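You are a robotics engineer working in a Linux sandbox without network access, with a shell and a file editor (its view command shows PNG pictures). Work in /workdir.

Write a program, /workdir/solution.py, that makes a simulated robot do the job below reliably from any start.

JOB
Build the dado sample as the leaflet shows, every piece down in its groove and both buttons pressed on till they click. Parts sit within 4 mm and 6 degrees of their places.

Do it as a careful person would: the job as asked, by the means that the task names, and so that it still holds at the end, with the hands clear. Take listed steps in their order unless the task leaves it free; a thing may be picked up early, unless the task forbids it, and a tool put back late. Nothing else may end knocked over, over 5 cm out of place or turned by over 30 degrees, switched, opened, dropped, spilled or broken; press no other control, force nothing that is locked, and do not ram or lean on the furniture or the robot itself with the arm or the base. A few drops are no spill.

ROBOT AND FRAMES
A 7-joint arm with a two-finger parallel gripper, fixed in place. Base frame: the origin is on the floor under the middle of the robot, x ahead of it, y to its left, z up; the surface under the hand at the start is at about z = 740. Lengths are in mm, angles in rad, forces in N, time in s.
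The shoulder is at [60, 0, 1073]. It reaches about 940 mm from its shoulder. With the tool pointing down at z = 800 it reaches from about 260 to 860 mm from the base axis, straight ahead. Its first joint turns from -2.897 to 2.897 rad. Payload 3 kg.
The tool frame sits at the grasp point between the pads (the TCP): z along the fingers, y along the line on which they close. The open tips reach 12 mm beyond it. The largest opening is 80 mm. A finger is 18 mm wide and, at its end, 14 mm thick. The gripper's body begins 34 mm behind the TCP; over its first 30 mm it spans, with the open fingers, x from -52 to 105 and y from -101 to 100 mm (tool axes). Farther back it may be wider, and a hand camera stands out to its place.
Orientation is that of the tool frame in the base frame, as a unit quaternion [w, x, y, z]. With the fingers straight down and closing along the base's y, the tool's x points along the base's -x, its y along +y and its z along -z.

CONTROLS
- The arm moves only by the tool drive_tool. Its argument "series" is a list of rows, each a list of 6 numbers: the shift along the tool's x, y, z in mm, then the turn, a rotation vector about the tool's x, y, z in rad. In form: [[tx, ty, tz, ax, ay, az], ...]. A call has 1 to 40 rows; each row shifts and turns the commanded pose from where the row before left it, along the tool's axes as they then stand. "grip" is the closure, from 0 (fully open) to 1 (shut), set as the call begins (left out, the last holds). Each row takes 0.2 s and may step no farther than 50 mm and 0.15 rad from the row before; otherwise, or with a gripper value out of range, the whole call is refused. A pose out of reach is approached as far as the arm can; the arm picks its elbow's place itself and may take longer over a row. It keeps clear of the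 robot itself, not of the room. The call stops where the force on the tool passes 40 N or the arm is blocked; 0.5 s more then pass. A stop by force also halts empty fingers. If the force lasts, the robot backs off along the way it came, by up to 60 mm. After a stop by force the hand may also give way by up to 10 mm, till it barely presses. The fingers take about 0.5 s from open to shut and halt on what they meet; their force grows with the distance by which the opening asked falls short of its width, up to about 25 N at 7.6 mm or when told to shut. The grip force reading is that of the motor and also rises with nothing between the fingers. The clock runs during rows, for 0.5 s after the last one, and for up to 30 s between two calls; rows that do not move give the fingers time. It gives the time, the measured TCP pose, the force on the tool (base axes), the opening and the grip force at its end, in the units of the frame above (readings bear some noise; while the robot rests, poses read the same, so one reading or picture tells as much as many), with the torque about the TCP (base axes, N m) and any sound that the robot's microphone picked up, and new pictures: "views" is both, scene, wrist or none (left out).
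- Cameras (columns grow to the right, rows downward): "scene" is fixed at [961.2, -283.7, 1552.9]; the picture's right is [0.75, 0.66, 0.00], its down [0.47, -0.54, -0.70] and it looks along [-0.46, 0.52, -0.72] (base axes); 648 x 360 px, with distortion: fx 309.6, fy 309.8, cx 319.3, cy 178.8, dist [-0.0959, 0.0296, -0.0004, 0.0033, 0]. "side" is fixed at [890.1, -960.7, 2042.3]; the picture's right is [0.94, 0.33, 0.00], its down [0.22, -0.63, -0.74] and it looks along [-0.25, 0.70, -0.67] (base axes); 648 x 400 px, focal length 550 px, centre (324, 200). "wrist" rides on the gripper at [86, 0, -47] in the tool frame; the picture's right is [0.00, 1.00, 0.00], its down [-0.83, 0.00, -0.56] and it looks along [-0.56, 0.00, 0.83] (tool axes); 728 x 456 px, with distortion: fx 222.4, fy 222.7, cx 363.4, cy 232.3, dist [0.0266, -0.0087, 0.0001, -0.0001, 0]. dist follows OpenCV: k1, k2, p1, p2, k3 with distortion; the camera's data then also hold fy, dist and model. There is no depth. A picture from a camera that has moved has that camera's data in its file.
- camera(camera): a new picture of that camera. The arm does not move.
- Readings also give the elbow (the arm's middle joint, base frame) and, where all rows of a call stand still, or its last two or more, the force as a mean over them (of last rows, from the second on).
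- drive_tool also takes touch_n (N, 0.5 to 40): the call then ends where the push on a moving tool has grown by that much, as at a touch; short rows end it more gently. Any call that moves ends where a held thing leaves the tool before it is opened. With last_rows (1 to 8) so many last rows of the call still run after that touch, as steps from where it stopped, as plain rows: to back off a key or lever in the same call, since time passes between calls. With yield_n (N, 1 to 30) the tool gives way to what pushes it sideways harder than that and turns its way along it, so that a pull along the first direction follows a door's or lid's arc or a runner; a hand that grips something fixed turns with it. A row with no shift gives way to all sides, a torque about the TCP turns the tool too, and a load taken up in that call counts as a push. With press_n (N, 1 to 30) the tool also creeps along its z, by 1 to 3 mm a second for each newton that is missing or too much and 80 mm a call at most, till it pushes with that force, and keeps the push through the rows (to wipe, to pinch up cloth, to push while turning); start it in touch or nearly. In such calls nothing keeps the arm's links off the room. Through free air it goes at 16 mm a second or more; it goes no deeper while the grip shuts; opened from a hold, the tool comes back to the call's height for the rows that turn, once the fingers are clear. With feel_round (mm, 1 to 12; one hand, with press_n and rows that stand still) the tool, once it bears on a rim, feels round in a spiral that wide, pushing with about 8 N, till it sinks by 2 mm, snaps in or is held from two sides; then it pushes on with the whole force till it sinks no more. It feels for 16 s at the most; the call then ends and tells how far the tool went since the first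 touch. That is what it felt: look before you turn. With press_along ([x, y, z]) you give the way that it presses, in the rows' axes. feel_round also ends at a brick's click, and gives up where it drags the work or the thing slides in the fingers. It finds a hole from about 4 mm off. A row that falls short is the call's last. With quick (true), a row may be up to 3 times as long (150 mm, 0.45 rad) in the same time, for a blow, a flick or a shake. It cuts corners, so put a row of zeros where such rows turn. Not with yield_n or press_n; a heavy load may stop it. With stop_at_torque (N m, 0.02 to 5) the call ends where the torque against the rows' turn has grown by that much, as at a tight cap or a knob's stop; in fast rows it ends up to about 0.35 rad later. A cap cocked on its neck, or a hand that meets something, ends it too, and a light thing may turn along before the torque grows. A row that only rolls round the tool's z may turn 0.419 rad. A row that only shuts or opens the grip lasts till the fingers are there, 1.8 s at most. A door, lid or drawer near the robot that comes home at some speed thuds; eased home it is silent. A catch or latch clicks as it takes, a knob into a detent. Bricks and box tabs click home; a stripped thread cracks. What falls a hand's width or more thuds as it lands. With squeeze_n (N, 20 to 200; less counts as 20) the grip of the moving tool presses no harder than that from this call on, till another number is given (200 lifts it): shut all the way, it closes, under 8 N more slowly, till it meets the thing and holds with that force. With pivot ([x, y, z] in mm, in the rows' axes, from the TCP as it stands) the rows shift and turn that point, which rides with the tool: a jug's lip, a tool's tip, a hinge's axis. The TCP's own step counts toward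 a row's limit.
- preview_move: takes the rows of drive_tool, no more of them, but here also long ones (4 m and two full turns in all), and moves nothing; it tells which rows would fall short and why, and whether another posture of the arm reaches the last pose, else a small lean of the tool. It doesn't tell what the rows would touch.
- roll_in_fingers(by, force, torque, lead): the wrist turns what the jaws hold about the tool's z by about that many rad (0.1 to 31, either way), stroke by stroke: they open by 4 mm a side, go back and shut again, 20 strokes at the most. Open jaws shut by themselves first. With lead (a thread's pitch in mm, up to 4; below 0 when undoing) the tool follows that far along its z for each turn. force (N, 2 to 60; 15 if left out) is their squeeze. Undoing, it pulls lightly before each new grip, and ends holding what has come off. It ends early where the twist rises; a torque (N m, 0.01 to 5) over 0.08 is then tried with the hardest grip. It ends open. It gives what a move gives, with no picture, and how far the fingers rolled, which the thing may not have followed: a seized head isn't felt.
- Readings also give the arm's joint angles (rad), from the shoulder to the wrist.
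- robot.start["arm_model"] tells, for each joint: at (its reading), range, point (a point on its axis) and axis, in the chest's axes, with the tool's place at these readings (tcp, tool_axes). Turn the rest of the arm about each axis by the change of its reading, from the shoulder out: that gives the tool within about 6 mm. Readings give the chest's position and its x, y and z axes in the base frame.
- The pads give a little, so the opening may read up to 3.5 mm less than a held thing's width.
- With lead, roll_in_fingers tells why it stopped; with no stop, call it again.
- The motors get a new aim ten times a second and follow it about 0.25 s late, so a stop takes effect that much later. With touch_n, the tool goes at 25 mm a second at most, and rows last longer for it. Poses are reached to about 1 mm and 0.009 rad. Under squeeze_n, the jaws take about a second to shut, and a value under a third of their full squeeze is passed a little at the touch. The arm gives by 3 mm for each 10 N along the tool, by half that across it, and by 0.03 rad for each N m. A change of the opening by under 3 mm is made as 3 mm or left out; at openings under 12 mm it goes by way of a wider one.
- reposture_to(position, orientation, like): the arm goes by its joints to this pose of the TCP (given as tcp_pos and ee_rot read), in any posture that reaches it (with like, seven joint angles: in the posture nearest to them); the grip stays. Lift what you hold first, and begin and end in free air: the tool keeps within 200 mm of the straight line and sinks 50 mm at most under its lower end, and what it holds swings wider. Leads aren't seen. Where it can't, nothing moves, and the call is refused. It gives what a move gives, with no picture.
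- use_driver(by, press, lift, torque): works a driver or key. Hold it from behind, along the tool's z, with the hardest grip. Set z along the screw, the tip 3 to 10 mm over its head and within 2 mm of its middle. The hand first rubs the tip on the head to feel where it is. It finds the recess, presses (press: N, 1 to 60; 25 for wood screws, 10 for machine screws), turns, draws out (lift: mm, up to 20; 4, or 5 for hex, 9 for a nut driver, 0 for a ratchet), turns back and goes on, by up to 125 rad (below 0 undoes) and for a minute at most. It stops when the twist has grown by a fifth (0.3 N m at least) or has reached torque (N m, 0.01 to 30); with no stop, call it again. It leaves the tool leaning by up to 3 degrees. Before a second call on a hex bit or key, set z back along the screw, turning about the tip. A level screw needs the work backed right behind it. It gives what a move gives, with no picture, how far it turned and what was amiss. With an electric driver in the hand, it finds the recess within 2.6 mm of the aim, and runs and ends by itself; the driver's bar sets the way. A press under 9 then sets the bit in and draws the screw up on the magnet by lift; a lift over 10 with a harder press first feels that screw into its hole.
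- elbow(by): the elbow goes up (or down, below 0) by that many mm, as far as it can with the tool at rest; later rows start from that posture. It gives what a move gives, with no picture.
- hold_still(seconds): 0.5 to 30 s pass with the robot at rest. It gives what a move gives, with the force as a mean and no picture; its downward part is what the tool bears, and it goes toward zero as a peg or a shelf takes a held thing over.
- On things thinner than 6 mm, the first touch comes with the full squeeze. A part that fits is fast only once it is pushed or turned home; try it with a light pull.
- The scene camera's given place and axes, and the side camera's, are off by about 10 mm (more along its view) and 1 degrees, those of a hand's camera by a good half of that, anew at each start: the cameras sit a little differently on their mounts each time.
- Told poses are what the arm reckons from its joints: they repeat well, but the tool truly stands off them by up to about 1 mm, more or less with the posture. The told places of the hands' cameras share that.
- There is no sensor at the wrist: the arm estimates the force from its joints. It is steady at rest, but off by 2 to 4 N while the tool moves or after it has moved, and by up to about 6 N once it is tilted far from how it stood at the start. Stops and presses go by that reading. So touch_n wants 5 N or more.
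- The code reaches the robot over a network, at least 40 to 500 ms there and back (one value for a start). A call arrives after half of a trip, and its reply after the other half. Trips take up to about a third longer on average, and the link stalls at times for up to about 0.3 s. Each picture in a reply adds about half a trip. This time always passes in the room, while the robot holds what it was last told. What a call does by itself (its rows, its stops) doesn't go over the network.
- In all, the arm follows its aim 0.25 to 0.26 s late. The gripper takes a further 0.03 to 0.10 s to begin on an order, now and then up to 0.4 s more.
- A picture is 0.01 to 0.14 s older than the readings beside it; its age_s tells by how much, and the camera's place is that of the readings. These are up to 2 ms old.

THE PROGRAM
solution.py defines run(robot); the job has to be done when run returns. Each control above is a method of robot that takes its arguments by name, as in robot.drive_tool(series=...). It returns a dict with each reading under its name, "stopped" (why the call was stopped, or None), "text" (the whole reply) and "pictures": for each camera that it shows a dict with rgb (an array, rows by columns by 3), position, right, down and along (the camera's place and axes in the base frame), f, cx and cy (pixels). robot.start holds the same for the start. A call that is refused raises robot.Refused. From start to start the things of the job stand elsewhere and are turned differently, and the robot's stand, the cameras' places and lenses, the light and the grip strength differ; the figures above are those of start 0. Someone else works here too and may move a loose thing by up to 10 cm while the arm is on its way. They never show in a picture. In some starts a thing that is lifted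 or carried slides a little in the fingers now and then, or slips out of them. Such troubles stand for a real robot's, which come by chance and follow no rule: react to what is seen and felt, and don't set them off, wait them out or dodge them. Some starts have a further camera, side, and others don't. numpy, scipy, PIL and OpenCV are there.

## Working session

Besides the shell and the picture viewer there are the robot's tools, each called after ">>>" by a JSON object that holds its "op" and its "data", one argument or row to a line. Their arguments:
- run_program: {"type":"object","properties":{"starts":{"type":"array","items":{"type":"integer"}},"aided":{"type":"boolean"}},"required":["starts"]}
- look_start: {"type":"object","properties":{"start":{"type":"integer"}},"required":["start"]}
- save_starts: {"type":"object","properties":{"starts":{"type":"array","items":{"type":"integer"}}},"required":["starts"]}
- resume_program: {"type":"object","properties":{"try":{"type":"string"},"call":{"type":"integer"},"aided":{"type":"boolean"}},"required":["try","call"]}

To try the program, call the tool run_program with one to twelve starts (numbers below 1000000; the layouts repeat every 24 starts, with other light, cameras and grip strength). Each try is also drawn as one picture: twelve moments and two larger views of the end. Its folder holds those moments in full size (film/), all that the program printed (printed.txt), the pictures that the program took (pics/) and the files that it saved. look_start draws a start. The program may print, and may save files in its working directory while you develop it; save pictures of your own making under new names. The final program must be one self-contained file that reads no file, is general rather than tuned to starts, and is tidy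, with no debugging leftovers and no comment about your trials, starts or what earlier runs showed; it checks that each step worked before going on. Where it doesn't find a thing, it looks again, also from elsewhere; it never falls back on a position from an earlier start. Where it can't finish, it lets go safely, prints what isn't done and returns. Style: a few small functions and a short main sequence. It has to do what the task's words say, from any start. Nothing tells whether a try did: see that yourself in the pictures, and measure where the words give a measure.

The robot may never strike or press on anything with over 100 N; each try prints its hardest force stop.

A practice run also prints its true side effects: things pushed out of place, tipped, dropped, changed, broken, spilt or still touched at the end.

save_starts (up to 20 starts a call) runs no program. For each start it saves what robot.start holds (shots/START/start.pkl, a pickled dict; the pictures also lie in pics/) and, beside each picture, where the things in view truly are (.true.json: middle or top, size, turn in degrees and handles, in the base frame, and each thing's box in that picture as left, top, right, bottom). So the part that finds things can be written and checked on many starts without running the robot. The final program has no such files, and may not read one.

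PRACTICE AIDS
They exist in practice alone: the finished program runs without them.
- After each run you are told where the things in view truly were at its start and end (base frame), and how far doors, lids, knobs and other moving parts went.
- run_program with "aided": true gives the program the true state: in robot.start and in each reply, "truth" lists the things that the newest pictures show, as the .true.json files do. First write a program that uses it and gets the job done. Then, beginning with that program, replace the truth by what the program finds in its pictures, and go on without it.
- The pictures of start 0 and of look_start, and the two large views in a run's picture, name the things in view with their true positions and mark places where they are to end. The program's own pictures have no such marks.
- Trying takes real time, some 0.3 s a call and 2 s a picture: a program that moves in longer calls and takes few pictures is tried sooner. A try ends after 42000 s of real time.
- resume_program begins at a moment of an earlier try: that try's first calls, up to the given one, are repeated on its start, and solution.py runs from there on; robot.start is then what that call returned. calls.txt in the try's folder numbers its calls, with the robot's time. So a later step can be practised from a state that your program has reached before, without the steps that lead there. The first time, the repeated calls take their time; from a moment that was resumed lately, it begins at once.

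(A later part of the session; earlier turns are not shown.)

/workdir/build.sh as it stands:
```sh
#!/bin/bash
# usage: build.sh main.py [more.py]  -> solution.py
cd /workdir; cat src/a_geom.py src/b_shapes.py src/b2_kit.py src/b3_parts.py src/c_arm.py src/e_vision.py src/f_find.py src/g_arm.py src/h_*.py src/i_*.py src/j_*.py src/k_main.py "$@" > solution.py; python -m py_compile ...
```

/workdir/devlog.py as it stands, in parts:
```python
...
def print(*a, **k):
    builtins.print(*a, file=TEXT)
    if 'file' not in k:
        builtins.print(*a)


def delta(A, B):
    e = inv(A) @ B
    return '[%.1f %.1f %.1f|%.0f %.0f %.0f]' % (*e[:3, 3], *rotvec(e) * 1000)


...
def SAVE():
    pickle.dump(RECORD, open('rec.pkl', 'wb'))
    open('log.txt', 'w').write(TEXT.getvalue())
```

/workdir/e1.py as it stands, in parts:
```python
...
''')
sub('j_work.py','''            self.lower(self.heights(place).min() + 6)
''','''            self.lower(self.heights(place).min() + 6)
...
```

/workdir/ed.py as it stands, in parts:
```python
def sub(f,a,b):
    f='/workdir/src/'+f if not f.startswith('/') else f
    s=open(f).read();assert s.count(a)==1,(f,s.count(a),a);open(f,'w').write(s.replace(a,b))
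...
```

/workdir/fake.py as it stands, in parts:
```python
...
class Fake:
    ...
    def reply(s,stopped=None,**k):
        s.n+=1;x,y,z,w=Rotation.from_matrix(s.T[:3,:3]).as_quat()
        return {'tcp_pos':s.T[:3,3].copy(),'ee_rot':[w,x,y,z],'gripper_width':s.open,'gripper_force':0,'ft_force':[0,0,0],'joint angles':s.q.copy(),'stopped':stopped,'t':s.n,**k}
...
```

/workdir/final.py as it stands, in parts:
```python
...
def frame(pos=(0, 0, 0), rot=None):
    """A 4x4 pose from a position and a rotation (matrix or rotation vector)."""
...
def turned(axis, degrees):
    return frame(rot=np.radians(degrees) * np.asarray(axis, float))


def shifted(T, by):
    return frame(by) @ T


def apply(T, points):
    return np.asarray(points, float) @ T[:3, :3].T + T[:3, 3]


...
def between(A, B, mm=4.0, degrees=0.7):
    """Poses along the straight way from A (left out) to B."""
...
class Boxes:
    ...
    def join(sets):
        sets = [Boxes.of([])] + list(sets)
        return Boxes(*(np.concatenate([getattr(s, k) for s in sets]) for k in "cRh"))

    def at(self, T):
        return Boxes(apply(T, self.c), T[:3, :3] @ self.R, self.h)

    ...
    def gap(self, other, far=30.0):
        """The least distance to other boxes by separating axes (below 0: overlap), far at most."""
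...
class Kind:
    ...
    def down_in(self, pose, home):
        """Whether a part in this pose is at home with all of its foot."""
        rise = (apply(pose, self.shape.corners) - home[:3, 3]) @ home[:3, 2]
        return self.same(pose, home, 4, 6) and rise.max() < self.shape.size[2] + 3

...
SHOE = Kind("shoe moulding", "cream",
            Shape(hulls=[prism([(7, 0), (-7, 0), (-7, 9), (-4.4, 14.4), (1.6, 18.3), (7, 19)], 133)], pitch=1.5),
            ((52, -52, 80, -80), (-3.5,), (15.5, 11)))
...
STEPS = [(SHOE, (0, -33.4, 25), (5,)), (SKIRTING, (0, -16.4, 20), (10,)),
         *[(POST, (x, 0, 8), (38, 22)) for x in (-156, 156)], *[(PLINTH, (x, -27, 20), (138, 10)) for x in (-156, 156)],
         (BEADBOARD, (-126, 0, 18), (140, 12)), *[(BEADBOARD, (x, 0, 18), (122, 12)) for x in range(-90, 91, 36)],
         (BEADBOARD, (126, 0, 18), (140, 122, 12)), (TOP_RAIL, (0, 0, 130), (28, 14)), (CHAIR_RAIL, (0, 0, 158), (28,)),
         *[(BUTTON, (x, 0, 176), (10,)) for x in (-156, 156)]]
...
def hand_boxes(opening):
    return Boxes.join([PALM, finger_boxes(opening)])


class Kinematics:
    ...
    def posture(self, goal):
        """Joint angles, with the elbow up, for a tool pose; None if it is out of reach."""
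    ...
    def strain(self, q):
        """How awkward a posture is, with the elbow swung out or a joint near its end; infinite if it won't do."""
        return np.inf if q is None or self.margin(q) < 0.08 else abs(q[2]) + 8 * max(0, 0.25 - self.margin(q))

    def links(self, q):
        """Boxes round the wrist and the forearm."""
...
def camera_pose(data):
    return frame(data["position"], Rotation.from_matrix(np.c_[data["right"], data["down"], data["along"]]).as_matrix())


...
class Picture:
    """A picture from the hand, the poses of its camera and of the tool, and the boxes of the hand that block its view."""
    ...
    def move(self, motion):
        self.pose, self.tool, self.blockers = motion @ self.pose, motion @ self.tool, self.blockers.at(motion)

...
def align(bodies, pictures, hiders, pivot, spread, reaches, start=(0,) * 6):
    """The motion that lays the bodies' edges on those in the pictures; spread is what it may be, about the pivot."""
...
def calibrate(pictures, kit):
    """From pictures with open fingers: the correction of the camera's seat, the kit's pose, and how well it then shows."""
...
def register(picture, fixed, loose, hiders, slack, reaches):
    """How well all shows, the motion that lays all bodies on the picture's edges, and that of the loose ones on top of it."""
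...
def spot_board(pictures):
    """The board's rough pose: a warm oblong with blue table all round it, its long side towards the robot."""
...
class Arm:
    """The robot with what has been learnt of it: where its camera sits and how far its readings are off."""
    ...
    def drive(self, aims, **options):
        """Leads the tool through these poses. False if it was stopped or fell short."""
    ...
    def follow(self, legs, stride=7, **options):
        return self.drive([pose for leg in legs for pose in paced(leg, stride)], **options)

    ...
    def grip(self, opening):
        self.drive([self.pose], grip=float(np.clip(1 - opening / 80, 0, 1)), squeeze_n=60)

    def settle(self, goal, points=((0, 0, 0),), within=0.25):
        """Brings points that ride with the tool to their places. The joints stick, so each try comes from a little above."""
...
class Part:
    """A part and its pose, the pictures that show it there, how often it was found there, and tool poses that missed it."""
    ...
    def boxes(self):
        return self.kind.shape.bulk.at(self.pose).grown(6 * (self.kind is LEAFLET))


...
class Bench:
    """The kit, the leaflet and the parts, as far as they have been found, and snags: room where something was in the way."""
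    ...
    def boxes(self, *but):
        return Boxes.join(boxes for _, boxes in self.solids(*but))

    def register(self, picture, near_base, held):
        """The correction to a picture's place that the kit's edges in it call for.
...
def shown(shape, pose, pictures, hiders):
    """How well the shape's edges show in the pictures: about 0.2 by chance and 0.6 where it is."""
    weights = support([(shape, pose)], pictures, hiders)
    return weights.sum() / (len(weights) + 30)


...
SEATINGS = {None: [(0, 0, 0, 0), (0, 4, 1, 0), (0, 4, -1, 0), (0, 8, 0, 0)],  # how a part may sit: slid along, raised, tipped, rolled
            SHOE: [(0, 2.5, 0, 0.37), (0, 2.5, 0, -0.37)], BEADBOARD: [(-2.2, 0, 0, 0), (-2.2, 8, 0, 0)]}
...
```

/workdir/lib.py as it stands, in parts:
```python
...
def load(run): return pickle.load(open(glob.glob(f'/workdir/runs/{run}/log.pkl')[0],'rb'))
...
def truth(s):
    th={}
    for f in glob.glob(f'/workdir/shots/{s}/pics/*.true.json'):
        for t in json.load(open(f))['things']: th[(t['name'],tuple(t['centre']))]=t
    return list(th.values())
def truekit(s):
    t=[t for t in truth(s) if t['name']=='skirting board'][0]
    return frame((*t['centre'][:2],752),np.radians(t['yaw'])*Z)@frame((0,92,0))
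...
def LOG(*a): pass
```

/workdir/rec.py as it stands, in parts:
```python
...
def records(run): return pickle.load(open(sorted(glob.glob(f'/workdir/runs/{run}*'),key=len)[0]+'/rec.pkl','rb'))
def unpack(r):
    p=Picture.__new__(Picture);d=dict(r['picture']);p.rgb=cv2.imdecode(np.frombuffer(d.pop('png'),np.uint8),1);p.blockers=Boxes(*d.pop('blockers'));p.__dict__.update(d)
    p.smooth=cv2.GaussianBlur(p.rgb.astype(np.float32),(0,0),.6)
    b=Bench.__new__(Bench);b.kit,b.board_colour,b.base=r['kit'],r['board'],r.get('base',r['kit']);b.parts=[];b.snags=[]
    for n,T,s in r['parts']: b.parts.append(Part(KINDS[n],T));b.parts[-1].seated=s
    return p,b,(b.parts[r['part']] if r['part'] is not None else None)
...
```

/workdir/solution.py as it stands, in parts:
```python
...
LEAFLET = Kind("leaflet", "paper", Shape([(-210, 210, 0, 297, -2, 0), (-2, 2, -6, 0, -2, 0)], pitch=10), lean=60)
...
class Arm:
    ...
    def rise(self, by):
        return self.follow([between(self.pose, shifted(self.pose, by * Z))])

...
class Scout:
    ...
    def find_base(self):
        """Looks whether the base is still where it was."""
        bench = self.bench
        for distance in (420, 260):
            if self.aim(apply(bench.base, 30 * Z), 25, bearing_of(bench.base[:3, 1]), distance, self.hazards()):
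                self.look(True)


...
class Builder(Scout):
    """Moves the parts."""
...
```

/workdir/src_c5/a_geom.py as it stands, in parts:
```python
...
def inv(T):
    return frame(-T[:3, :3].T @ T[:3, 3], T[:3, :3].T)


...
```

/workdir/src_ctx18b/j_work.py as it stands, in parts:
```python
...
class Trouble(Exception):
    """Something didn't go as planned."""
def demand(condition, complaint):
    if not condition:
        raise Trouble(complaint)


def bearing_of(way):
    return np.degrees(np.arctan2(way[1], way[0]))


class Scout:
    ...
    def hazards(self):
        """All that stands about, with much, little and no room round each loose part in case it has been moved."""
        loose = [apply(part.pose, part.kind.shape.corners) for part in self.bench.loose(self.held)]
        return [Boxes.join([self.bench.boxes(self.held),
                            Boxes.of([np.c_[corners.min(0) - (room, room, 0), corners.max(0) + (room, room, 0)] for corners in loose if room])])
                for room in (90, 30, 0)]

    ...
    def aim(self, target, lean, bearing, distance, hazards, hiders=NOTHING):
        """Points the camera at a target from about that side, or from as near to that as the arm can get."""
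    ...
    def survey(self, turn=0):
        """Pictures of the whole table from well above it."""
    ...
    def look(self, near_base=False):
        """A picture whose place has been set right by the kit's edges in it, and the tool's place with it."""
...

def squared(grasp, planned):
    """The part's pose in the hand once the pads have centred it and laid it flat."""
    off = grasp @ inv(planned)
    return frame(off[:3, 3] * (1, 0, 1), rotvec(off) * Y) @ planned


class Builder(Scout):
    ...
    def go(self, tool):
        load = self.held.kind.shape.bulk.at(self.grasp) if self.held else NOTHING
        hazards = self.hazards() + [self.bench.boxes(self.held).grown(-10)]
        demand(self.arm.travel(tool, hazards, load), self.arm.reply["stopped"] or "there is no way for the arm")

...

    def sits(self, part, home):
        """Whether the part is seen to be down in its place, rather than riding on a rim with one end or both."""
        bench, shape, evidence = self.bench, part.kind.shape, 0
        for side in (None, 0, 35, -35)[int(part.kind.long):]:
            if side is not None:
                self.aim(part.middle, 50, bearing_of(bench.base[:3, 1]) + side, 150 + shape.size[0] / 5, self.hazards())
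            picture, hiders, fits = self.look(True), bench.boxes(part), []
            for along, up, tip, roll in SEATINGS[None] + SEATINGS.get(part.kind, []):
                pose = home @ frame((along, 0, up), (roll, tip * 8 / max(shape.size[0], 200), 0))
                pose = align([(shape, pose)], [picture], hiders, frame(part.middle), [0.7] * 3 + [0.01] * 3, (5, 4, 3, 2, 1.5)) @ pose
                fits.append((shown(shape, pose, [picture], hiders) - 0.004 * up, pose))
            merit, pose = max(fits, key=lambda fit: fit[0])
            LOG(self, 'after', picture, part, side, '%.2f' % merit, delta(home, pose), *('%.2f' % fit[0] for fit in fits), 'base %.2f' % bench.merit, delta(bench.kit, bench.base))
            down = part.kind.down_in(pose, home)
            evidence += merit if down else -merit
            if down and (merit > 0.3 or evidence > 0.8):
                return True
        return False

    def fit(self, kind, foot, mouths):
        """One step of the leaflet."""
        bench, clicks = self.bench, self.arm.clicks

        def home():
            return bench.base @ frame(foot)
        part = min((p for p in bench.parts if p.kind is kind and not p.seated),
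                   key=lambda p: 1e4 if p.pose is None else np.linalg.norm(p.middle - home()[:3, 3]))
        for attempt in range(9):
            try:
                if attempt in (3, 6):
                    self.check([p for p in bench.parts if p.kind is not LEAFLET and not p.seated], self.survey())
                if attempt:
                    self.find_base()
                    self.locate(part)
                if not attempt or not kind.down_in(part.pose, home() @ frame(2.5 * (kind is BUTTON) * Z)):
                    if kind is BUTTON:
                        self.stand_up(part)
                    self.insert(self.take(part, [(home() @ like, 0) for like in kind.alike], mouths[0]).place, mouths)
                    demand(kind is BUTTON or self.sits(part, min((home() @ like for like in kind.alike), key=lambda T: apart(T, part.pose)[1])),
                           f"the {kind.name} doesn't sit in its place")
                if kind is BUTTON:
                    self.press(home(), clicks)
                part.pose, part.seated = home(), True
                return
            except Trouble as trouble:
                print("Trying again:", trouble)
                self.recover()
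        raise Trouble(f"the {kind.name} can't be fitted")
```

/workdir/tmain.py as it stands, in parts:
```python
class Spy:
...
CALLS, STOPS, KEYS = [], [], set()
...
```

```bash
cd /workdir; export OMP_NUM_THREADS=1; cat > t110.py <<'E'
# shoe hypotheses in later pictures: dev runs (negatives) and 050_114 (positives after the post drop)
from rec import *
def fits(b,p,shoe):
    home=shoe.pose;shape=SHOE.shape;hiders=b.boxes(shoe);out=[]
    for along,up,tip,roll in SEATINGS[None]+SEATINGS[SHOE]:
        pose=home@frame((along,0,up),(roll,tip*8/266,0))
        pose=align([(shape,pose)],[p],hiders,frame(shoe.middle),[0.7]*3+[0.01]*3,(5,4,3,2,1.5))@pose
        out.append((shown(shape,pose,[p],hiders)-0.004*up,pose))
    m,pose=max(out,key=lambda f:f[0])
    eye=apply(inv(b.base),p.pose[:3,3])
    return '%s down %d %s eye %s'%(' '.join('%.2f'%f[0] for f in out),SHOE.down_in(pose,home),delta(home,pose),eye.round())
if sys.argv[1]=='neg':
    for d in sorted(glob.glob('runs/04[34]*')):
        R=pickle.load(open(d+'/rec.pkl','rb'))
        for i,r in enumerate(R):
            if r['tag']=='after' and r['parts'][r['part']][0] in ('skirting board','chair rail'):
                p,b,part=unpack(r);shoe=[q for q in b.parts if q.kind is SHOE][0]
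                print(d[-7:],i,part.kind.name[:5],fits(b,p,shoe))
else:
    st=pickle.load(open('shots/114/start.pkl','rb'));A=Arm(type('R',(),dict(start=st)))
    def pic(n,opening=80):
        d=json.load(open(f'runs/050_start114/pics/{n}_wrist.json'));d['rgb']=cv2.imread(f'runs/050_start114/pics/{n}_wrist.png')[:,:,::-1]
        return Picture(d,camera_pose(d)@inv(A.camera),opening)
    P=[pic(n) for n in '008 013 019 030 039 046 052'.split()]
    K0=spot_board(P)[0];m,K,merit=max((calibrate(P,K0@frame(y*Y)) for y in (-15,0,15)),key=lambda f:f[2]);print(merit,K[:3,3]);pickle.dump((m,K),open('cache/k114.pkl','wb'))
    b=Bench(K,P)
    for ns,count in ((['094'],1),(['230','264','281','307','319'],2),(sys.argv[2:],16)):
        for n in ns:
            b.parts=[Part(k,b.base@frame(f)) for k,f,_ in STEPS[:count]]
            for q in b.parts[1:]: q.seated=True
            p=pic(n,30);p.pose=p.pose@m;p.move(b.register(p,True,None));b.parts[0].pose=b.base@frame(STEPS[0][1])
            print(n,'%.2f'%b.merit,fits(b,p,b.parts[0]))
E
python t110.py neg > o1 & python t110.py pos 1035 1039 1106 1116 1123 1128 1133 1171 1179 1185; wait; cat o1
```

```text
0.3925320833816061 [616.38 473.63 752.13]
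094 0.39 0.54 0.19 0.21 0.30 0.33 0.35 down 1 [0.4 0.3 0.7|-1 -4 -5] eye [  -1. -192.  170.]
230 0.39 0.53 0.20 0.23 0.28 0.37 0.49 down 1 [0.4 -0.1 0.3|0 -4 -5] eye [  -1. -176.  181.]
264 0.34 0.26 0.16 0.24 0.15 0.23 0.35 down 0 [0.1 -1.0 2.3|-371 0 -3] eye [-179.  -97.  286.]
281 0.36 0.19 0.19 0.30 0.32 0.23 0.37 down 0 [0.3 -0.8 2.2|-370 1 -2] eye [-155. -115.  258.]
307 0.32 0.19 0.23 0.30 0.32 0.17 0.41 down 0 [0.2 -0.8 2.3|-370 0 -2] eye [-200. -132.  258.]
319 0.32 0.31 0.18 0.29 0.15 0.07 0.30 down 1 [0.0 -0.8 0.2|-0 0 -2] eye [-263.    8.  209.]
1035 0.30 0.27 0.40 0.39 0.27 0.12 0.43 down 0 [0.3 -0.7 2.6|-370 1 -0] eye [  52. -162.  217.]
1039 0.15 0.00 -0.02 -0.02 -0.03 -0.01 -0.01 down 1 [-0.0 -0.0 0.0|-0 0 -0] eye [-287. -233.  210.]
1106 0.17 0.00 -0.02 -0.02 -0.03 -0.01 -0.01 down 1 [-0.0 0.0 0.0|-0 -0 -0] eye [199.  -4. 327.]
1116 0.29 0.00 -0.02 -0.02 -0.03 -0.01 -0.01 down 1 [0.0 -0.0 -0.0|0 -0 -0] eye [198.  -2. 217.]
1123 0.31 0.00 -0.02 -0.02 -0.03 -0.01 -0.01 down 1 [0.0 -0.0 0.0|-0 -0 -0] eye [199.  -3. 241.]
1128 0.27 0.39 0.46 0.40 0.37 0.15 0.51 down 0 [0.5 -0.6 2.4|-370 2 4] eye [ 125. -162.  217.]
1133 0.15 0.47 0.05 0.06 0.31 0.44 0.47 down 1 [-0.0 -0.1 -0.2|-0 1 -0] eye [ 141. -185.  121.]
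1171 0.00 0.00 -0.02 -0.02 -0.03 -0.01 -0.01 down 1 [-0.0 0.0 0.0|-0 0 0] eye [141.   1. 206.]
1179 0.27 0.21 0.37 0.38 0.30 0.17 0.40 down 0 [-0.0 -1.1 2.5|-370 0 0] eye [  -2. -163.  282.]
1185 0.18 0.48 0.25 0.23 0.21 0.18 0.43 down 1 [-0.1 0.6 0.6|-0 2 -2] eye [-119. -260.  267.]
start59 43 skirt 0.53 0.18 0.21 0.27 0.36 0.46 down 1 [0.5 -0.4 0.5|0 -5 -5] eye [   5. -167.  166.]
start59 191 chair 0.47 0.21 0.27 0.39 0.12 0.41 down 1 [0.2 -0.0 0.1|-0 -3 -1] eye [   3. -172.  302.]
start61 19 skirt 0.57 0.22 0.24 0.15 0.28 0.51 down 1 [0.5 0.1 0.1|-0 -4 -5] eye [   5. -170.  175.]
start61 104 chair 0.56 0.24 0.29 0.33 0.17 0.48 down 1 [0.6 -0.0 0.1|0 -5 -3] eye [   3. -173.  310.]
start67 28 skirt 0.57 0.26 0.20 0.38 0.29 0.35 down 1 [0.8 0.0 0.1|-0 -1 1] eye [-134.  -94.  169.]
start67 120 chair 0.50 0.23 0.26 0.31 0.13 0.26 down 1 [0.5 -0.2 -0.0|0 -5 -2] eye [   0. -174.  305.]
start68 14 skirt 0.57 0.21 0.22 0.25 0.36 0.46 down 1 [0.4 -0.1 0.4|-0 -4 -4] eye [   4. -173.  168.]
start68 104 chair 0.50 0.25 0.34 0.35 0.14 0.45 down 1 [0.5 0.2 0.4|-0 -4 -3] eye [   1. -175.  304.]
start69 14 skirt 0.56 0.20 0.21 0.25 0.38 0.46 down 1 [-0.3 -0.2 0.2|0 4 2] eye [   3. -180.  183.]
start69 150 chair 0.53 0.25 0.24 0.35 0.12 0.45 down 1 [-0.4 -0.1 0.2|0 5 -1] eye [   1. -182.  318.]
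start72 14 skirt 0.55 0.22 0.19 0.13 0.35 0.49 down 1 [0.4 0.0 0.0|-0 -3 -4] eye [   2. -177.  178.]
start72 97 chair 0.58 0.31 0.26 0.35 0.16 0.48 down 1 [0.8 -0.1 0.0|0 -7 -4] eye [   2. -180.  312.]
start73 30 skirt 0.58 0.23 0.23 0.24 0.37 0.46 down 1 [0.4 -0.2 0.1|-0 -5 -3] eye [   2. -178.  182.]
start73 108 chair 0.53 0.26 0.27 0.34 0.15 0.49 down 1 [0.7 -0.0 0.2|0 -6 -3] eye [  -0. -182.  316.]
start74 18 skirt 0.59 0.21 0.20 0.14 0.34 0.54 down 1 [0.4 0.1 0.0|-0 -5 -4] eye [  -1. -177.  179.]
start74 105 chair 0.59 0.25 0.23 0.35 0.14 0.51 down 1 [0.6 -0.1 0.0|0 -5 -3] eye [  -2. -180.  314.]
start75 21 skirt 0.62 0.22 0.21 0.19 0.41 0.53 down 1 [0.4 0.1 0.0|-0 -4 -4] eye [   0. -179.  171.]
start75 100 chair 0.58 0.32 0.26 0.31 0.13 0.52 down 1 [0.5 0.0 0.2|0 -3 -5] eye [  -2. -182.  306.]
start76 19 skirt 0.58 0.25 0.27 0.37 0.12 0.49 down 1 [0.7 0.1 0.2|-0 -2 -1] eye [-137.  -96.  171.]
start76 129 chair 0.57 0.27 0.27 0.33 0.15 0.48 down 1 [0.6 -0.1 0.3|0 -5 -4] eye [  -1. -177.  306.]
start77 14 skirt 0.57 0.23 0.20 0.25 0.34 0.47 down 1 [0.4 0.0 0.4|-0 -4 -5] eye [   1. -169.  169.]
start77 93 chair 0.53 0.23 0.23 0.34 0.16 0.26 down 1 [0.6 -0.0 0.5|-0 -5 -3] eye [  -1. -172.  306.]
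start78 24 skirt 0.60 0.21 0.21 0.30 0.36 0.51 down 1 [0.1 -0.0 0.1|-0 -2 -1] eye [   4. -158.  165.]
start78 123 chair 0.57 0.24 0.24 0.35 0.08 0.48 down 1 [0.2 -0.2 0.2|-0 -2 -2] eye [   4. -161.  299.]
start79 17 skirt 0.57 0.21 0.21 0.15 0.34 0.53 down 1 [0.4 0.1 0.1|0 -3 -4] eye [   1. -182.  189.]
start79 130 chair 0.56 0.26 0.24 0.35 0.15 0.49 down 1 [0.6 -0.1 0.1|0 -5 -4] eye [  -1. -185.  321.]
start80 24 skirt 0.58 0.23 0.22 0.28 0.37 0.47 down 1 [0.2 -0.4 0.3|-0 -2 -2] eye [   4. -175.  177.]
start80 148 chair 0.49 0.26 0.27 0.36 0.09 0.37 down 1 [0.1 -0.1 0.3|-0 0 -1] eye [   1. -179.  313.]
start81 19 skirt 0.56 0.21 0.21 0.23 0.36 0.50 down 1 [0.4 0.1 0.0|-0 -4 -4] eye [   0. -172.  171.]
start81 116 chair 0.57 0.26 0.31 0.33 0.14 0.52 down 1 [0.8 -0.1 -0.0|0 -7 -4] eye [  -0. -175.  306.]
start82 19 skirt 0.61 0.22 0.21 0.28 0.31 0.47 down 1 [0.4 0.0 0.2|0 -4 -4] eye [  -5. -167.  172.]
start82 119 chair 0.55 0.35 0.25 0.35 0.12 0.48 down 1 [0.5 0.0 0.3|0 -4 -4] eye [  -6. -170.  306.]
start83 30 skirt 0.54 0.23 0.22 0.18 0.33 0.47 down 1 [0.5 0.0 -0.0|0 -4 -5] eye [   0. -175.  178.]
start83 110 chair 0.57 0.23 0.24 0.32 0.16 0.52 down 1 [0.9 -0.2 -0.1|0 -6 -6] eye [  -0. -178.  315.]
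start84 14 skirt 0.61 0.20 0.21 0.27 0.36 0.54 down 1 [0.0 -0.1 0.1|-0 -0 -0] eye [  -6. -170.  174.]
start84 127 chair 0.57 0.27 0.27 0.32 0.07 0.38 down 1 [0.2 -0.3 0.2|0 -2 -1] eye [  -7. -173.  308.]
start85 19 skirt 0.57 0.21 0.20 0.16 0.36 0.52 down 1 [0.4 0.1 -0.0|-0 -4 -5] eye [  -2. -174.  182.]
start85 98 chair 0.57 0.25 0.30 0.30 0.16 0.53 down 1 [0.8 -0.0 -0.0|0 -7 -3] eye [  -1. -177.  316.]
start86 19 skirt 0.57 0.20 0.23 0.28 0.38 0.47 down 1 [0.4 -0.1 0.1|-0 -4 -4] eye [  11. -171.  177.]
start86 98 chair 0.59 0.25 0.25 0.31 0.18 0.30 down 1 [0.9 -0.4 -0.1|0 -9 -1] eye [  10. -173.  312.]
start87 19 skirt 0.58 0.24 0.21 0.26 0.33 0.51 down 1 [0.4 -0.1 0.2|-0 -4 -5] eye [  -2. -166.  170.]
start87 112 chair 0.57 0.23 0.25 0.37 0.16 0.45 down 1 [0.8 -0.1 0.3|0 -7 -4] eye [  -3. -169.  304.]
start88 14 skirt 0.53 0.23 0.23 0.09 0.31 0.47 down 1 [0.4 0.1 0.1|0 -4 -5] eye [  -7. -174.  174.]
start88 120 chair 0.58 0.25 0.29 0.33 0.10 0.31 down 1 [0.3 -0.2 0.1|0 -2 -3] eye [  -7. -177.  310.]
start89 30 skirt 0.62 0.22 0.22 0.27 0.30 0.54 down 1 [0.0 0.0 0.1|-0 -0 -0] eye [  -4. -166.  175.]
start89 113 chair 0.58 0.25 0.26 0.33 0.08 0.53 down 1 [0.1 -0.1 0.3|-0 -1 -1] eye [  -5. -170.  309.]
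start90 14 skirt 0.54 0.20 0.22 0.26 0.35 0.46 down 1 [0.5 -0.2 0.4|0 -4 -5] eye [   6. -178.  181.]
start90 182 chair 0.46 0.24 0.31 0.36 0.12 0.25 down 1 [0.4 0.2 0.2|-0 -2 -4] eye [   5. -181.  317.]
```

```bash
cd /workdir; export OMP_NUM_THREADS=1; cat > e19.py <<'E'
from ed import sub
sub('j_work.py','''    def sits(self, part, home):
''','''    def sits(self, part, home, lean=50, further=0):
''')
sub('j_work.py','''self.aim(part.middle, 50, bearing_of(bench.base[:3, 1]) + side, 150 + shape.size[0] / 5, self.hazards())''',
'''self.aim(part.middle, lean, bearing_of(bench.base[:3, 1]) + side, 150 + shape.size[0] / 5 + further, self.hazards())''')
sub('j_work.py','''    def fit(self, kind, foot, mouths):
''','''    def roll_in(self, shoe):
        """With the shut fingertips' edge, pushes the shoe moulding's foot back over its groove and draws its shoulder down."""
        arm, others = self.arm, self.bench.boxes(shoe)

        def edge_at(y, z):
            return shoe.pose @ frame((along, y, z)) @ turned(Z, 90) @ turned(Y, 180 - lean) @ frame((9, 0, -12))

        def free(tool):
            q = arm.joints.posture(tool)
            return arm.joints.strain(q) < 2 and min(hand_boxes(0).at(tool).gap(others), arm.joints.links(q).gap(others) - 10) > 0.5
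        for lean, along in itertools.product((25, 22, 30), (0, 45, -45, 85, -85)):
            if all(free(edge_at(y, z)) for y, z in ((-40, 60), (-16, 14.5), (-4, 14.5), (1, 27))):
                break
        else:
            raise Trouble("there is no room to press the shoe moulding in")
        arm.grip(0)
        self.go(edge_at(-40, 60))
        self.look(True)
        for start, end, draw in ROLL_STROKES:
            arm.settle(edge_at(*start), within=0.6)
            arm.drive(between(arm.pose, edge_at(*end), 0.7), touch_n=6)
            LOG(self, 'stroke', None, None, lean, along, apply(inv(shoe.pose) @ arm.pose, (-9, 0, 12)), arm.reply['ft_force'], arm.reply['stopped'])
            if any(draw):
                arm.drive(between(arm.pose, shifted(arm.pose, shoe.pose[:3, 1:3] @ draw), 0.7), touch_n=10)
                LOG(self, 'draw', None, None, apply(inv(shoe.pose) @ arm.pose, (-9, 0, 12)), arm.reply['ft_force'], arm.reply['stopped'])
            arm.drive([edge_at(-12, 27)])
        arm.follow([between(arm.pose, edge_at(-40, 60))])

    def mend_shoe(self):
        """A jolt can roll the fitted shoe moulding onto the rim of its shallow groove. Looks for that and sets it right."""
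        for shoe in (part for part in self.bench.parts if part.kind is SHOE and part.seated):
            for tries_left in range(4, -1, -1):
                if self.sits(shoe, shoe.pose, 25, 80):
                    break
                demand(tries_left, "the shoe moulding has been jolted out of its groove")
                self.roll_in(shoe)

    def fit(self, kind, foot, mouths):
''')
sub('j_work.py','''

def squared(''','''ROLL_STROKES = [((-16, 14.5), (-3, 14.5), (0, 0)), ((1, 27), (1, 14), (-5.5, -3.5))]  # y and z by the shoe: from, to a touch, on by


def squared(''')
E
cat ed.py; python e19.py; grep -n "ROLL_STROKES" -B4 -A3 src/j_work.py | head -30
cat > t111.py <<'E'
from rec import *
for s in range(24):
    st=survey(s)[0];A=Arm(type('R',(),dict(start=st)));K=truekit(s)
    b=Bench.__new__(Bench);b.kit=b.base=K;b.snags=[];b.parts=[Part(k,K@frame(f)) for k,f,_ in STEPS];shoe=b.parts[0];others=b.boxes(shoe);out=[]
    for lean in (22,25,30):
        for along in (0,85,-85):
            T=[shoe.pose@frame((along,y,z))@turned(Z,90)@turned(Y,180-lean)@frame((9,0,-12)) for y,z in ((-40,60),(-16,14.5),(-4,14.5),(1,27))]
            Q=[A.joints.posture(t) for t in T]
            out.append('%.1f'%max(A.joints.strain(q) for q in Q))
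            if s==0: print(lean,along,[round(hand_boxes(0).at(t).gap(others),1) for t in T],[round(A.joints.links(q).gap(others),1) for q in Q if q is not None])
    print(s,'r %.0f'%np.linalg.norm(K[:2,3]),*out)
E
python t111.py
```

```text
def sub(f,a,b):
    f='/workdir/src/'+f if not f.startswith('/') else f
    s=open(f).read();assert s.count(a)==1,(f,s.count(a),a);open(f,'w').write(s.replace(a,b))
def cut(f,a,b,new):
    """replace from the start of a up to the start of b (None: the end)"""
    f='/workdir/src/'+f if not f.startswith('/') else f
    s=open(f).read();assert s.count(a)==1,(f,s.count(a),a);i=s.index(a);j=len(s) if b is None else s.index(b,i+1);open(f,'w').write(s[:i]+new+s[j:])
170-
171-PECKS = [(0.5 * k ** 0.5 * np.sin(2.4 * k), 0.5 * k ** 0.5 * np.cos(2.4 * k), 0) for k in (0, *range(2, 18))]  # a sunflower
172-SEATINGS = {None: [(0, 0, 0, 0), (0, 4, 1, 0), (0, 4, -1, 0), (0, 8, 0, 0)],  # how a part may sit: slid along, raised, tipped, rolled
173-            SHOE: [(0, 2.5, 0, 0.37), (0, 2.5, 0, -0.37)], BEADBOARD: [(-2.2, 0, 0, 0), (-2.2, 8, 0, 0)]}
174:ROLL_STROKES = [((-16, 14.5), (-3, 14.5), (0, 0)), ((1, 27), (1, 14), (-5.5, -3.5))]  # y and z by the shoe: from, to a touch, on by
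175-
176-
177-def squared(grasp, planned):
--
508-            raise Trouble("there is no room to press the shoe moulding in")
509-        arm.grip(0)
510-        self.go(edge_at(-40, 60))
511-        self.look(True)
512:        for start, end, draw in ROLL_STROKES:
513-            arm.settle(edge_at(*start), within=0.6)
514-            arm.drive(between(arm.pose, edge_at(*end), 0.7), touch_n=6)
515-            LOG(self, 'stroke', None, None, lean, along, apply(inv(shoe.pose) @ arm.pose, (-9, 0, 12)), arm.reply['ft_force'], arm.reply['stopped'])
22 0 [np.float64(26.4), np.float64(6.7), np.float64(2.8), np.float64(0.9)] [30.0, 30.0, 30.0, 30.0]
22 85 [np.float64(26.4), np.float64(6.7), np.float64(2.8), np.float64(0.9)] [30.0, 30.0, 30.0, 30.0]
22 -85 [np.float64(26.4), np.float64(6.7), np.float64(2.8), np.float64(0.9)] [30.0, 30.0, 30.0, 30.0]
25 0 [np.float64(29.0), np.float64(6.2), np.float64(1.9), np.float64(5.8)] [30.0, 30.0, 30.0, 30.0]
25 85 [np.float64(29.0), np.float64(6.2), np.float64(1.9), np.float64(5.8)] [30.0, 30.0, 30.0, 30.0]
25 -85 [np.float64(29.0), np.float64(6.2), np.float64(1.9), np.float64(5.8)] [30.0, 30.0, 30.0, 30.0]
30 0 [30.0, np.float64(5.4), np.float64(0.5), np.float64(10.0)] [30.0, 30.0, 30.0, 30.0]
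30 85 [30.0, np.float64(5.4), np.float64(0.5), np.float64(10.0)] [30.0, 30.0, 30.0, 30.0]
30 -85 [30.0, np.float64(5.4), np.float64(0.5), np.float64(10.0)] [30.0, 30.0, 30.0, 30.0]
0 r 687 0.2 0.3 0.1 0.3 0.4 0.1 0.4 0.6 0.2
1 r 677 0.1 0.3 0.1 0.2 0.4 0.1 0.3 0.5 0.3
2 r 677 0.1 0.3 0.1 0.2 0.4 0.1 0.3 0.5 0.3
3 r 677 0.1 0.3 0.1 0.2 0.4 0.1 0.3 0.5 0.3
4 r 796 0.1 0.1 0.1 0.2 0.2 0.1 0.3 0.3 0.2
5 r 785 0.1 0.1 0.0 0.1 0.2 0.0 0.2 0.3 0.1
6 r 687 0.2 0.3 0.1 0.3 0.4 0.1 0.4 0.6 0.2
7 r 722 0.1 0.0 0.2 0.2 0.0 0.3 0.3 0.0 0.4
8 r 827 0.1 0.1 0.1 0.2 0.2 0.2 0.3 0.3 0.3
9 r 735 0.2 0.2 0.1 0.3 0.2 0.2 0.4 0.4 0.3
10 r 670 0.1 0.1 0.2 0.1 0.1 0.4 0.3 0.3 0.4
11 r 699 0.3 0.3 0.2 0.4 0.4 0.2 0.5 0.6 0.3
12 r 762 0.2 0.2 0.1 0.3 0.2 0.2 0.5 0.4 0.3
13 r 699 0.3 0.3 0.2 0.4 0.4 0.2 0.5 0.6 0.3
14 r 715 0.3 0.2 0.2 0.4 0.3 0.4 0.6 0.5 0.4
15 r 777 0.1 0.1 0.0 0.1 0.2 0.0 0.1 0.3 0.1
16 r 677 0.1 0.3 0.1 0.2 0.4 0.1 0.3 0.5 0.3
17 r 784 0.1 0.1 0.1 0.2 0.2 0.1 0.3 0.4 0.2
18 r 777 0.1 0.1 0.0 0.1 0.2 0.0 0.1 0.3 0.1
19 r 727 0.1 0.2 0.0 0.1 0.2 0.1 0.2 0.4 0.1
20 r 670 0.1 0.1 0.2 0.1 0.1 0.4 0.3 0.3 0.4
21 r 748 0.2 0.2 0.1 0.2 0.3 0.2 0.4 0.4 0.2
22 r 762 0.2 0.2 0.1 0.3 0.2 0.2 0.5 0.4 0.3
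23 r 735 0.1 0.2 0.0 0.2 0.3 0.1 0.3 0.4 0.1
```

```bash
cd /workdir; export OMP_NUM_THREADS=1
cat > mk114.py <<'E'
import pickle,base64
st=pickle.load(open('shots/114/start.pkl','rb'));m,K=pickle.load(open('cache/k114.pkl','rb'))
for k in list(st['pictures']):
    if k!='wrist': del st['pictures'][k]
st['pictures']['wrist'].pop('rgb');st.pop('truth',None)
open('begin114.py','w').write(f'''

import base64
def begin(robot, count):
    st, m, K = pickle.loads(base64.b64decode({base64.b64encode(pickle.dumps((st,m,K)))!r}))
    robot.start = st
    B = Builder.__new__(Builder); B.arm = Arm(robot); B.held = B.grasp = None
    B.arm.mount = m
    B.arm.reply = robot.hold_still(seconds=0.5)
    b = B.bench = Bench.__new__(Bench); b.kit = b.base = K; b.snags = []; b.board_colour = np.array([220., 185, 138])
    b.parts = [Part(k, K @ frame(f)) for k, f, _ in STEPS[:count]]
    for p in b.parts: p.seated = True
    b.parts.append(Part(LEAFLET, K @ frame((-295, 110, -12)) @ turned(X, 60)))
    return B
''')
E
python mk114.py; cat > probe114.py <<'E'


def run(robot):
    try:
        B = begin(Spy(robot), 18)
        B.find_base()
        B.mend_shoe()
        B.arm.rise(80)
        B.arm.grip(80)
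        print('RESULT done')
    except Trouble as t:
        print('TROUBLE', t)
    finally:
        SAVE()
        open('calls.log', 'w').write('\n'.join(CALLS))
E
python - <<'E'
from rec import *
print(len(STEPS))
for s in (18,):
    t=[t for t in truth(114) if 'leaf' in t['name']];print(t)
    m,K=pickle.load(open('cache/k114.pkl','rb'))
    r=records('044_start90')[10];L=[T for n,T,_ in r['parts'] if n=='leaflet'][0];print(inv(r['kit'])@L)
E
./build.sh devlog.py tmain.py begin114.py probe114.py
```

```text
18
[]
[[   1.      0.02   -0.03 -279.92]
 [  -0.03    0.5    -0.87   92.47]
 [  -0.      0.87    0.5    -5.61]
 [   0.      0.      0.      1.  ]]
```

```bash
cd /workdir; sed -i 's/(-295, 110, -12)/(-280, 92.5, -5.6)/' mk114.py; python mk114.py; ./build.sh devlog.py tmain.py begin114.py probe114.py
```

```text
(no output)
```

>>> {"op": "resume_program", "data": {
  "try": "050_start114",
  "call": 1282
}}

```text
start 114: the program ran to its end; ended at 1955 s after 45 calls; force stops 0; side effects: none; picture: runs/052_start114/film.png
truly, at the start (base frame, mm): beadboard middle [286.0, 520.0, 813.0], turned -45.0 degrees; beadboard middle [329.0, 562.0, 813.0], turned -45.0 degrees; beadboard middle [371.0, 605.0, 813.0], turned -45.0 degrees; beadboard middle [414.0, 647.0, 813.0], turned -45.0 degrees; fluted post middle [194.0, 698.0, 829.0], turned 164.0 degrees; plinth block middle [290.0, 718.0, 783.0], turned 19.0 degrees; beadboard middle [661.0, 145.0, 813.0], turned -45.0 degrees; beadboard middle [704.0, 187.0, 813.0], turned -45.0 degrees; beadboard middle [746.0, 230.0, 813.0], turned -45.0 degrees; beadboard middle [788.0, 272.0, 813.0], turned -45.0 degrees; fluted post middle [818.0, 91.0, 841.0], turned -133.0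 degrees; plinth block middle [670.0, 264.0, 783.0], turned -25.0 degrees; skirting board middle [550.0, 409.0, 776.0], turned -45.0 degrees; shoe moulding middle [519.0, 378.0, 761.0], turned -45.0 degrees; grooved top rail middle [485.0, 344.0, 766.0], turned -45.0 degrees; chair rail middle [443.0, 302.0, 761.0], turned -45.0 degrees
truly, at the end (base frame, mm): beadboard middle [577.0, 512.0, 831.0], turned -45.0 degrees; beadboard middle [552.0, 538.0, 831.0], turned -44.0 degrees; beadboard middle [705.0, 385.0, 831.0], turned -45.0 degrees; beadboard middle [526.0, 563.0, 831.0], turned -45.0 degrees; fluted post middle [505.0, 584.0, 849.0], turned -45.0 degrees; plinth block middle [486.0, 565.0, 803.0], turned 135.0 degrees; beadboard middle [627.0, 462.0, 831.0], turned -45.0 degrees; beadboard middle [678.0, 411.0, 831.0], turned -44.0 degrees; beadboard middle [652.0, 437.0, 831.0], turned -46.0 degrees; beadboard middle [602.0, 487.0, 831.0], turned -45.0 degrees; fluted post middle [726.0, 364.0, 849.0], turned -45.0 degrees; plinth block middle [706.0, 344.0, 803.0], turned 135.0 degrees; skirting board middle [604.0, 461.0, 796.0], turned -45.0 degrees; shoe moulding middle [592.0, 450.0, 786.0], turned -45.0 degrees; grooved top rail middle [616.0, 474.0, 896.0], turned -45.0 degrees; chair rail middle [613.0, 470.0, 919.0], turned -45.0 degrees
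RESULT done
```

```bash
cd /workdir; ls runs | tail -4; cat runs/052_start114/log.txt; cut -c1-210 runs/052_start114/calls.log
```

```text
050_start112
050_start113
050_start114
052_start114
2240 1899    base  0.25 [0.1 0.5 0.0|-0 0 1]
2244 1904    base  0.27 [0.3 0.3 0.0|-0 -0 2]
2248 1908 #0 after shoe  0 0.34 [-0.0 0.1 2.4|370 1 -2] 0.21 0.32 0.32 0.21 0.34 0.29 base 0.28 [0.2 0.2 0.0|-0 -0 2]
2252 1912 #1 after shoe  35 0.37 [-0.5 0.1 2.4|370 2 1] 0.27 0.22 0.29 0.23 0.37 0.36 base 0.25 [0.3 0.3 0.0|-0 -0 -0]
2257 1918 #2 after shoe  -35 0.35 [-0.1 -1.3 2.5|-370 -4 -2] 0.26 0.25 0.24 0.24 0.28 0.35 base 0.19 [-0.0 0.5 0.0|-0 -0 2]
2274 1935    stroke  25 0 [ 0.6 -4.1 14.2] [-3.3, -4.6, 2.3] None
2284 1942    stroke  25 0 [ 0.1  1.3 18.4] [-1.7, -2.0, 2.2] stopped in row 18: the force on the tool changed by as much as was asked; the commanded pose now lies on the row's line, as far along as the tool got
2293 1944    draw  [-0.3 -3.9 15. ] [-1.1, -1.4, 2.1] None
2301 1951 #3 after shoe  0 0.55 [0.2 0.3 0.5|-0 -1 -4] 0.55 0.24 0.37 0.34 0.06 0.33 base 0.28 [0.3 0.3 0.0|-0 -0 2]
RESULT done
1 1895.3 hold_ 1 [0 0 0] {} q 0.49 0.81 0.02 0.79 -0.01 1.55 -0.29 at [725.3, 363.7, 1096.4] F [-0.9, -1.7, -2.2] w 79.8 
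   keys {}
2 1896.3 drive 2 [ 0.  0. -0.] {} q 0.49 0.81 0.02 0.79 -0.01 1.55 -0.29 at [725.3, 363.7, 1096.4] F [-1.0, -1.8, -2.0] w 79.8 
   keys {"joints allow a turn about the tool's z of": [2.443, -3.491]}
3 1898.2 repos 1 [0 0 0] {} q 0.68 0.34 0.02 1.50 -0.02 1.46 -0.08 at [544.7, 401.9, 1102.2] F [-1.0, -0.5, -1.1] w 79.8 
4 1899.2 drive 2 [-0.1 -0.   0. ] {} q 0.68 0.35 0.02 1.49 -0.02 1.47 -0.08 at [545.0, 402.2, 1101.9] F [-1.1, -0.9, -0.6] w 79.8 
6 1900.9 drive 2 [-0.  0.  0.] {} q 0.68 0.35 0.02 1.49 -0.02 1.47 -0.08 at [544.9, 402.2, 1101.9] F [-1.1, -1.0, -0.5] w 79.8 
7 1902.6 repos 1 [0 0 0] {} q 0.66 0.41 0.04 1.88 -0.01 0.75 -0.09 at [561.9, 419.0, 942.2] F [-1.2, -1.7, 0.0] w 79.8 
8 1903.6 drive 2 [-0.   0.1  0.4] {} q 0.66 0.41 0.04 1.88 -0.01 0.75 -0.09 at [562.0, 419.0, 942.5] F [-1.2, -1.5, -0.1] w 79.8 
10 1905.2 drive 2 [0.  0.  0.3] {} q 0.66 0.41 0.04 1.88 -0.01 0.75 -0.09 at [561.9, 419.2, 941.4] F [-1.4, -1.5, -0.1] w 79.8 
11 1906.6 repos 1 [0 0 0] {} q 0.67 0.50 0.03 1.56 -0.03 1.24 -0.07 at [562.4, 419.0, 982.5] F [-0.8, -1.1, -1.1] w 79.8 
12 1907.6 drive 2 [ 0.3  0.3 -0.1] {} q 0.67 0.50 0.03 1.57 -0.03 1.23 -0.08 at [562.5, 418.9, 982.7] F [-1.0, -1.7, -1.3] w 79.8 
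14 1909.2 drive 2 [ 0.  0. -0.] {} q 0.67 0.50 0.03 1.57 -0.03 1.23 -0.08 at [562.4, 418.9, 982.6] F [-1.1, -1.7, -1.4] w 79.8 
15 1910.8 repos 1 [0 0 0] {} q 0.66 0.51 0.03 1.56 -0.12 1.20 -0.66 at [585.4, 407.5, 982.4] F [-1.6, -1.5, -0.6] w 79.8 
16 1911.8 drive 2 [ 0.2  0.  -0. ] {} q 0.67 0.51 0.02 1.56 -0.13 1.20 -0.65 at [586.5, 406.8, 982.4] F [-1.3, -1.4, -1.4] w 79.8 
18 1913.4 drive 2 [ 0. -0. -0.] {} q 0.67 0.51 0.03 1.56 -0.13 1.20 -0.65 at [586.5, 406.8, 982.4] F [-1.2, -1.3, -1.2] w 79.8 
19 1915.0 repos 1 [0 0 0] {} q 0.68 0.51 0.03 1.56 -0.03 1.21 -0.07 at [568.6, 424.1, 982.2] F [-0.5, -0.8, 0.2] w 79.8 
20 1916.5 repos 1 [0 0 0] {} q 0.73 0.51 -0.02 1.56 0.09 1.21 0.50 at [550.7, 443.0, 982.3] F [-0.4, -1.7, -1.6] w 79.8 
21 1917.5 drive 2 [ 0.6 -0.3  0.1] {} q 0.72 0.50 -0.02 1.56 0.10 1.22 0.49 at [550.1, 442.1, 982.5] F [-0.4, -1.5, -2.0] w 79.8 
23 1919.3 drive 1 [ 0.  0. -0.] {'grip': 1.0} q 0.72 0.50 -0.02 1.56 0.10 1.22 0.49 at [550.1, 442.0, 982.6] F [-0.4, -1.5, -1.9] w 0.0 
24 1920.3 drive 2 [-0.1 -0.   0.4] {} q 0.72 0.50 -0.02 1.56 0.10 1.22 0.49 at [550.1, 442.0, 982.6] F [-0.5, -1.6, -2.0] w 0.0 
25 1921.8 repos 1 [0 0 0] {} q 0.67 0.43 0.04 1.86 0.10 0.70 0.14 at [563.2, 437.8, 940.9] F [-0.3, -2.3, -0.6] w 0.0 
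26 1923.2 repos 1 [0 0 0] {} q 0.64 0.36 0.06 2.16 0.09 0.18 -0.18 at [555.7, 412.6, 924.9] F [-1.1, 0.0, -0.3] w 0.0 
27 1924.8 drive 5 [34.7  0.3 73.1] {} q 0.62 0.54 0.09 2.14 0.10 0.03 -0.20 at [554.7, 412.2, 842.8] F [-0.8, -1.8, 0.7] w 0.0 
29 1928.2 drive 4 [-3.  -0.2 50.2] {'touch_n': 10} q 0.63 0.69 0.08 2.01 0.09 0.00 -0.20 at [572.0, 429.8, 799.4] F [-2.1, -2.0, -0.8] w 0.0 
30 1929.4 drive 3 [ 1.2 -0.1  0.4] {'touch_n': 10} q 0.63 0.69 0.08 2.02 0.09 0.00 -0.20 at [571.0, 428.5, 798.1] F [-1.8, -1.5, -0.5] w 0.0 
31 1930.6 drive 3 [-0.9  0.1 -0.1] {'touch_n': 10} q 0.63 0.69 0.08 2.02 0.09 0.00 -0.20 at [571.5, 429.4, 798.5] F [-1.6, -1.8, -0.5] w 0.0 
32 1935.0 drive 19 [-11.6  -0.1   5.4] {'touch_n': 6} q 0.65 0.72 0.06 1.97 0.09 0.02 -0.18 at [580.2, 437.2, 798.2] F [-3.3, -4.6, 2.3] w 0.0 
33 1935.8 drive 1 [  1.7   0.4 -15. ] {} q 0.63 0.67 0.07 2.01 0.08 0.02 -0.20 at [574.7, 432.8, 811.1] F [-1.3, -2.4, 0.9] w 0.0 
34 1937.3 drive 3 [-10.9  -0.3   5.2] {'touch_n': 10} q 0.64 0.70 0.07 1.96 0.08 0.05 -0.19 at [583.6, 441.3, 810.6] F [-1.4, -2.5, 0.7] w 0.0 
35 1941.6 drive 18 [ 5.5  0.  11.3] {'touch_n': 6} q 0.64 0.72 0.07 1.95 0.08 0.04 -0.19 at [583.7, 441.3, 802.4] F [-1.7, -2.0, 2.2] w 0.0 stopped in row 18: the force on the tool changed by as much as was ask
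36 1944.2 drive 10 [6.5 0.  0.8] {'touch_n': 10} q 0.64 0.72 0.07 1.97 0.08 0.02 -0.19 at [579.8, 437.8, 799.0] F [-1.1, -1.4, 2.1] w 0.0 
37 1944.9 drive 1 [  2.2  -0.1 -14.3] {} q 0.65 0.67 0.06 2.01 0.08 0.03 -0.18 at [574.0, 431.1, 810.6] F [-0.4, -1.5, 0.8] w 0.0 
38 1946.1 drive 3 [ 10.7   0.3 -41.8] {} q 0.61 0.54 0.09 2.14 0.09 0.03 -0.20 at [554.4, 412.7, 844.6] F [-1.2, -0.9, -0.4] w 0.0 
39 1947.3 drive 3 [-17.    0.1 -36.2] {} q 0.61 0.45 0.09 2.16 0.08 0.10 -0.19 at [554.6, 413.3, 883.9] F [-0.5, -1.2, -1.5] w 0.0 
40 1948.9 repos 1 [0 0 0] {} q 0.65 0.47 0.05 1.87 0.03 0.66 -0.13 at [568.5, 430.6, 917.5] F [-1.0, -2.2, -1.7] w 0.0 
41 1950.4 repos 1 [0 0 0] {} q 0.68 0.50 0.03 1.57 -0.03 1.24 -0.08 at [561.8, 418.9, 982.5] F [-1.2, -1.9, -0.6] w 0.0 
42 1951.4 drive 2 [ 0.   0.3 -0. ] {} q 0.68 0.50 0.03 1.57 -0.03 1.23 -0.07 at [561.8, 419.3, 982.7] F [-1.6, -1.9, -0.5] w 0.0 
44 1953.4 drive 4 [ 12.9  -0.3 -79. ] {} q 0.67 0.44 0.03 1.45 -0.03 1.41 -0.07 at [562.0, 419.2, 1062.2] F [-2.1, -1.8, -1.7] w 0.0 
45 1954.6 drive 1 [ 0. -0.  0.] {'grip': 0.0} q 0.67 0.44 0.03 1.45 -0.03 1.41 -0.07 at [562.0, 419.2, 1062.1] F [-2.0, -1.9, -1.9] w 79.8 
```

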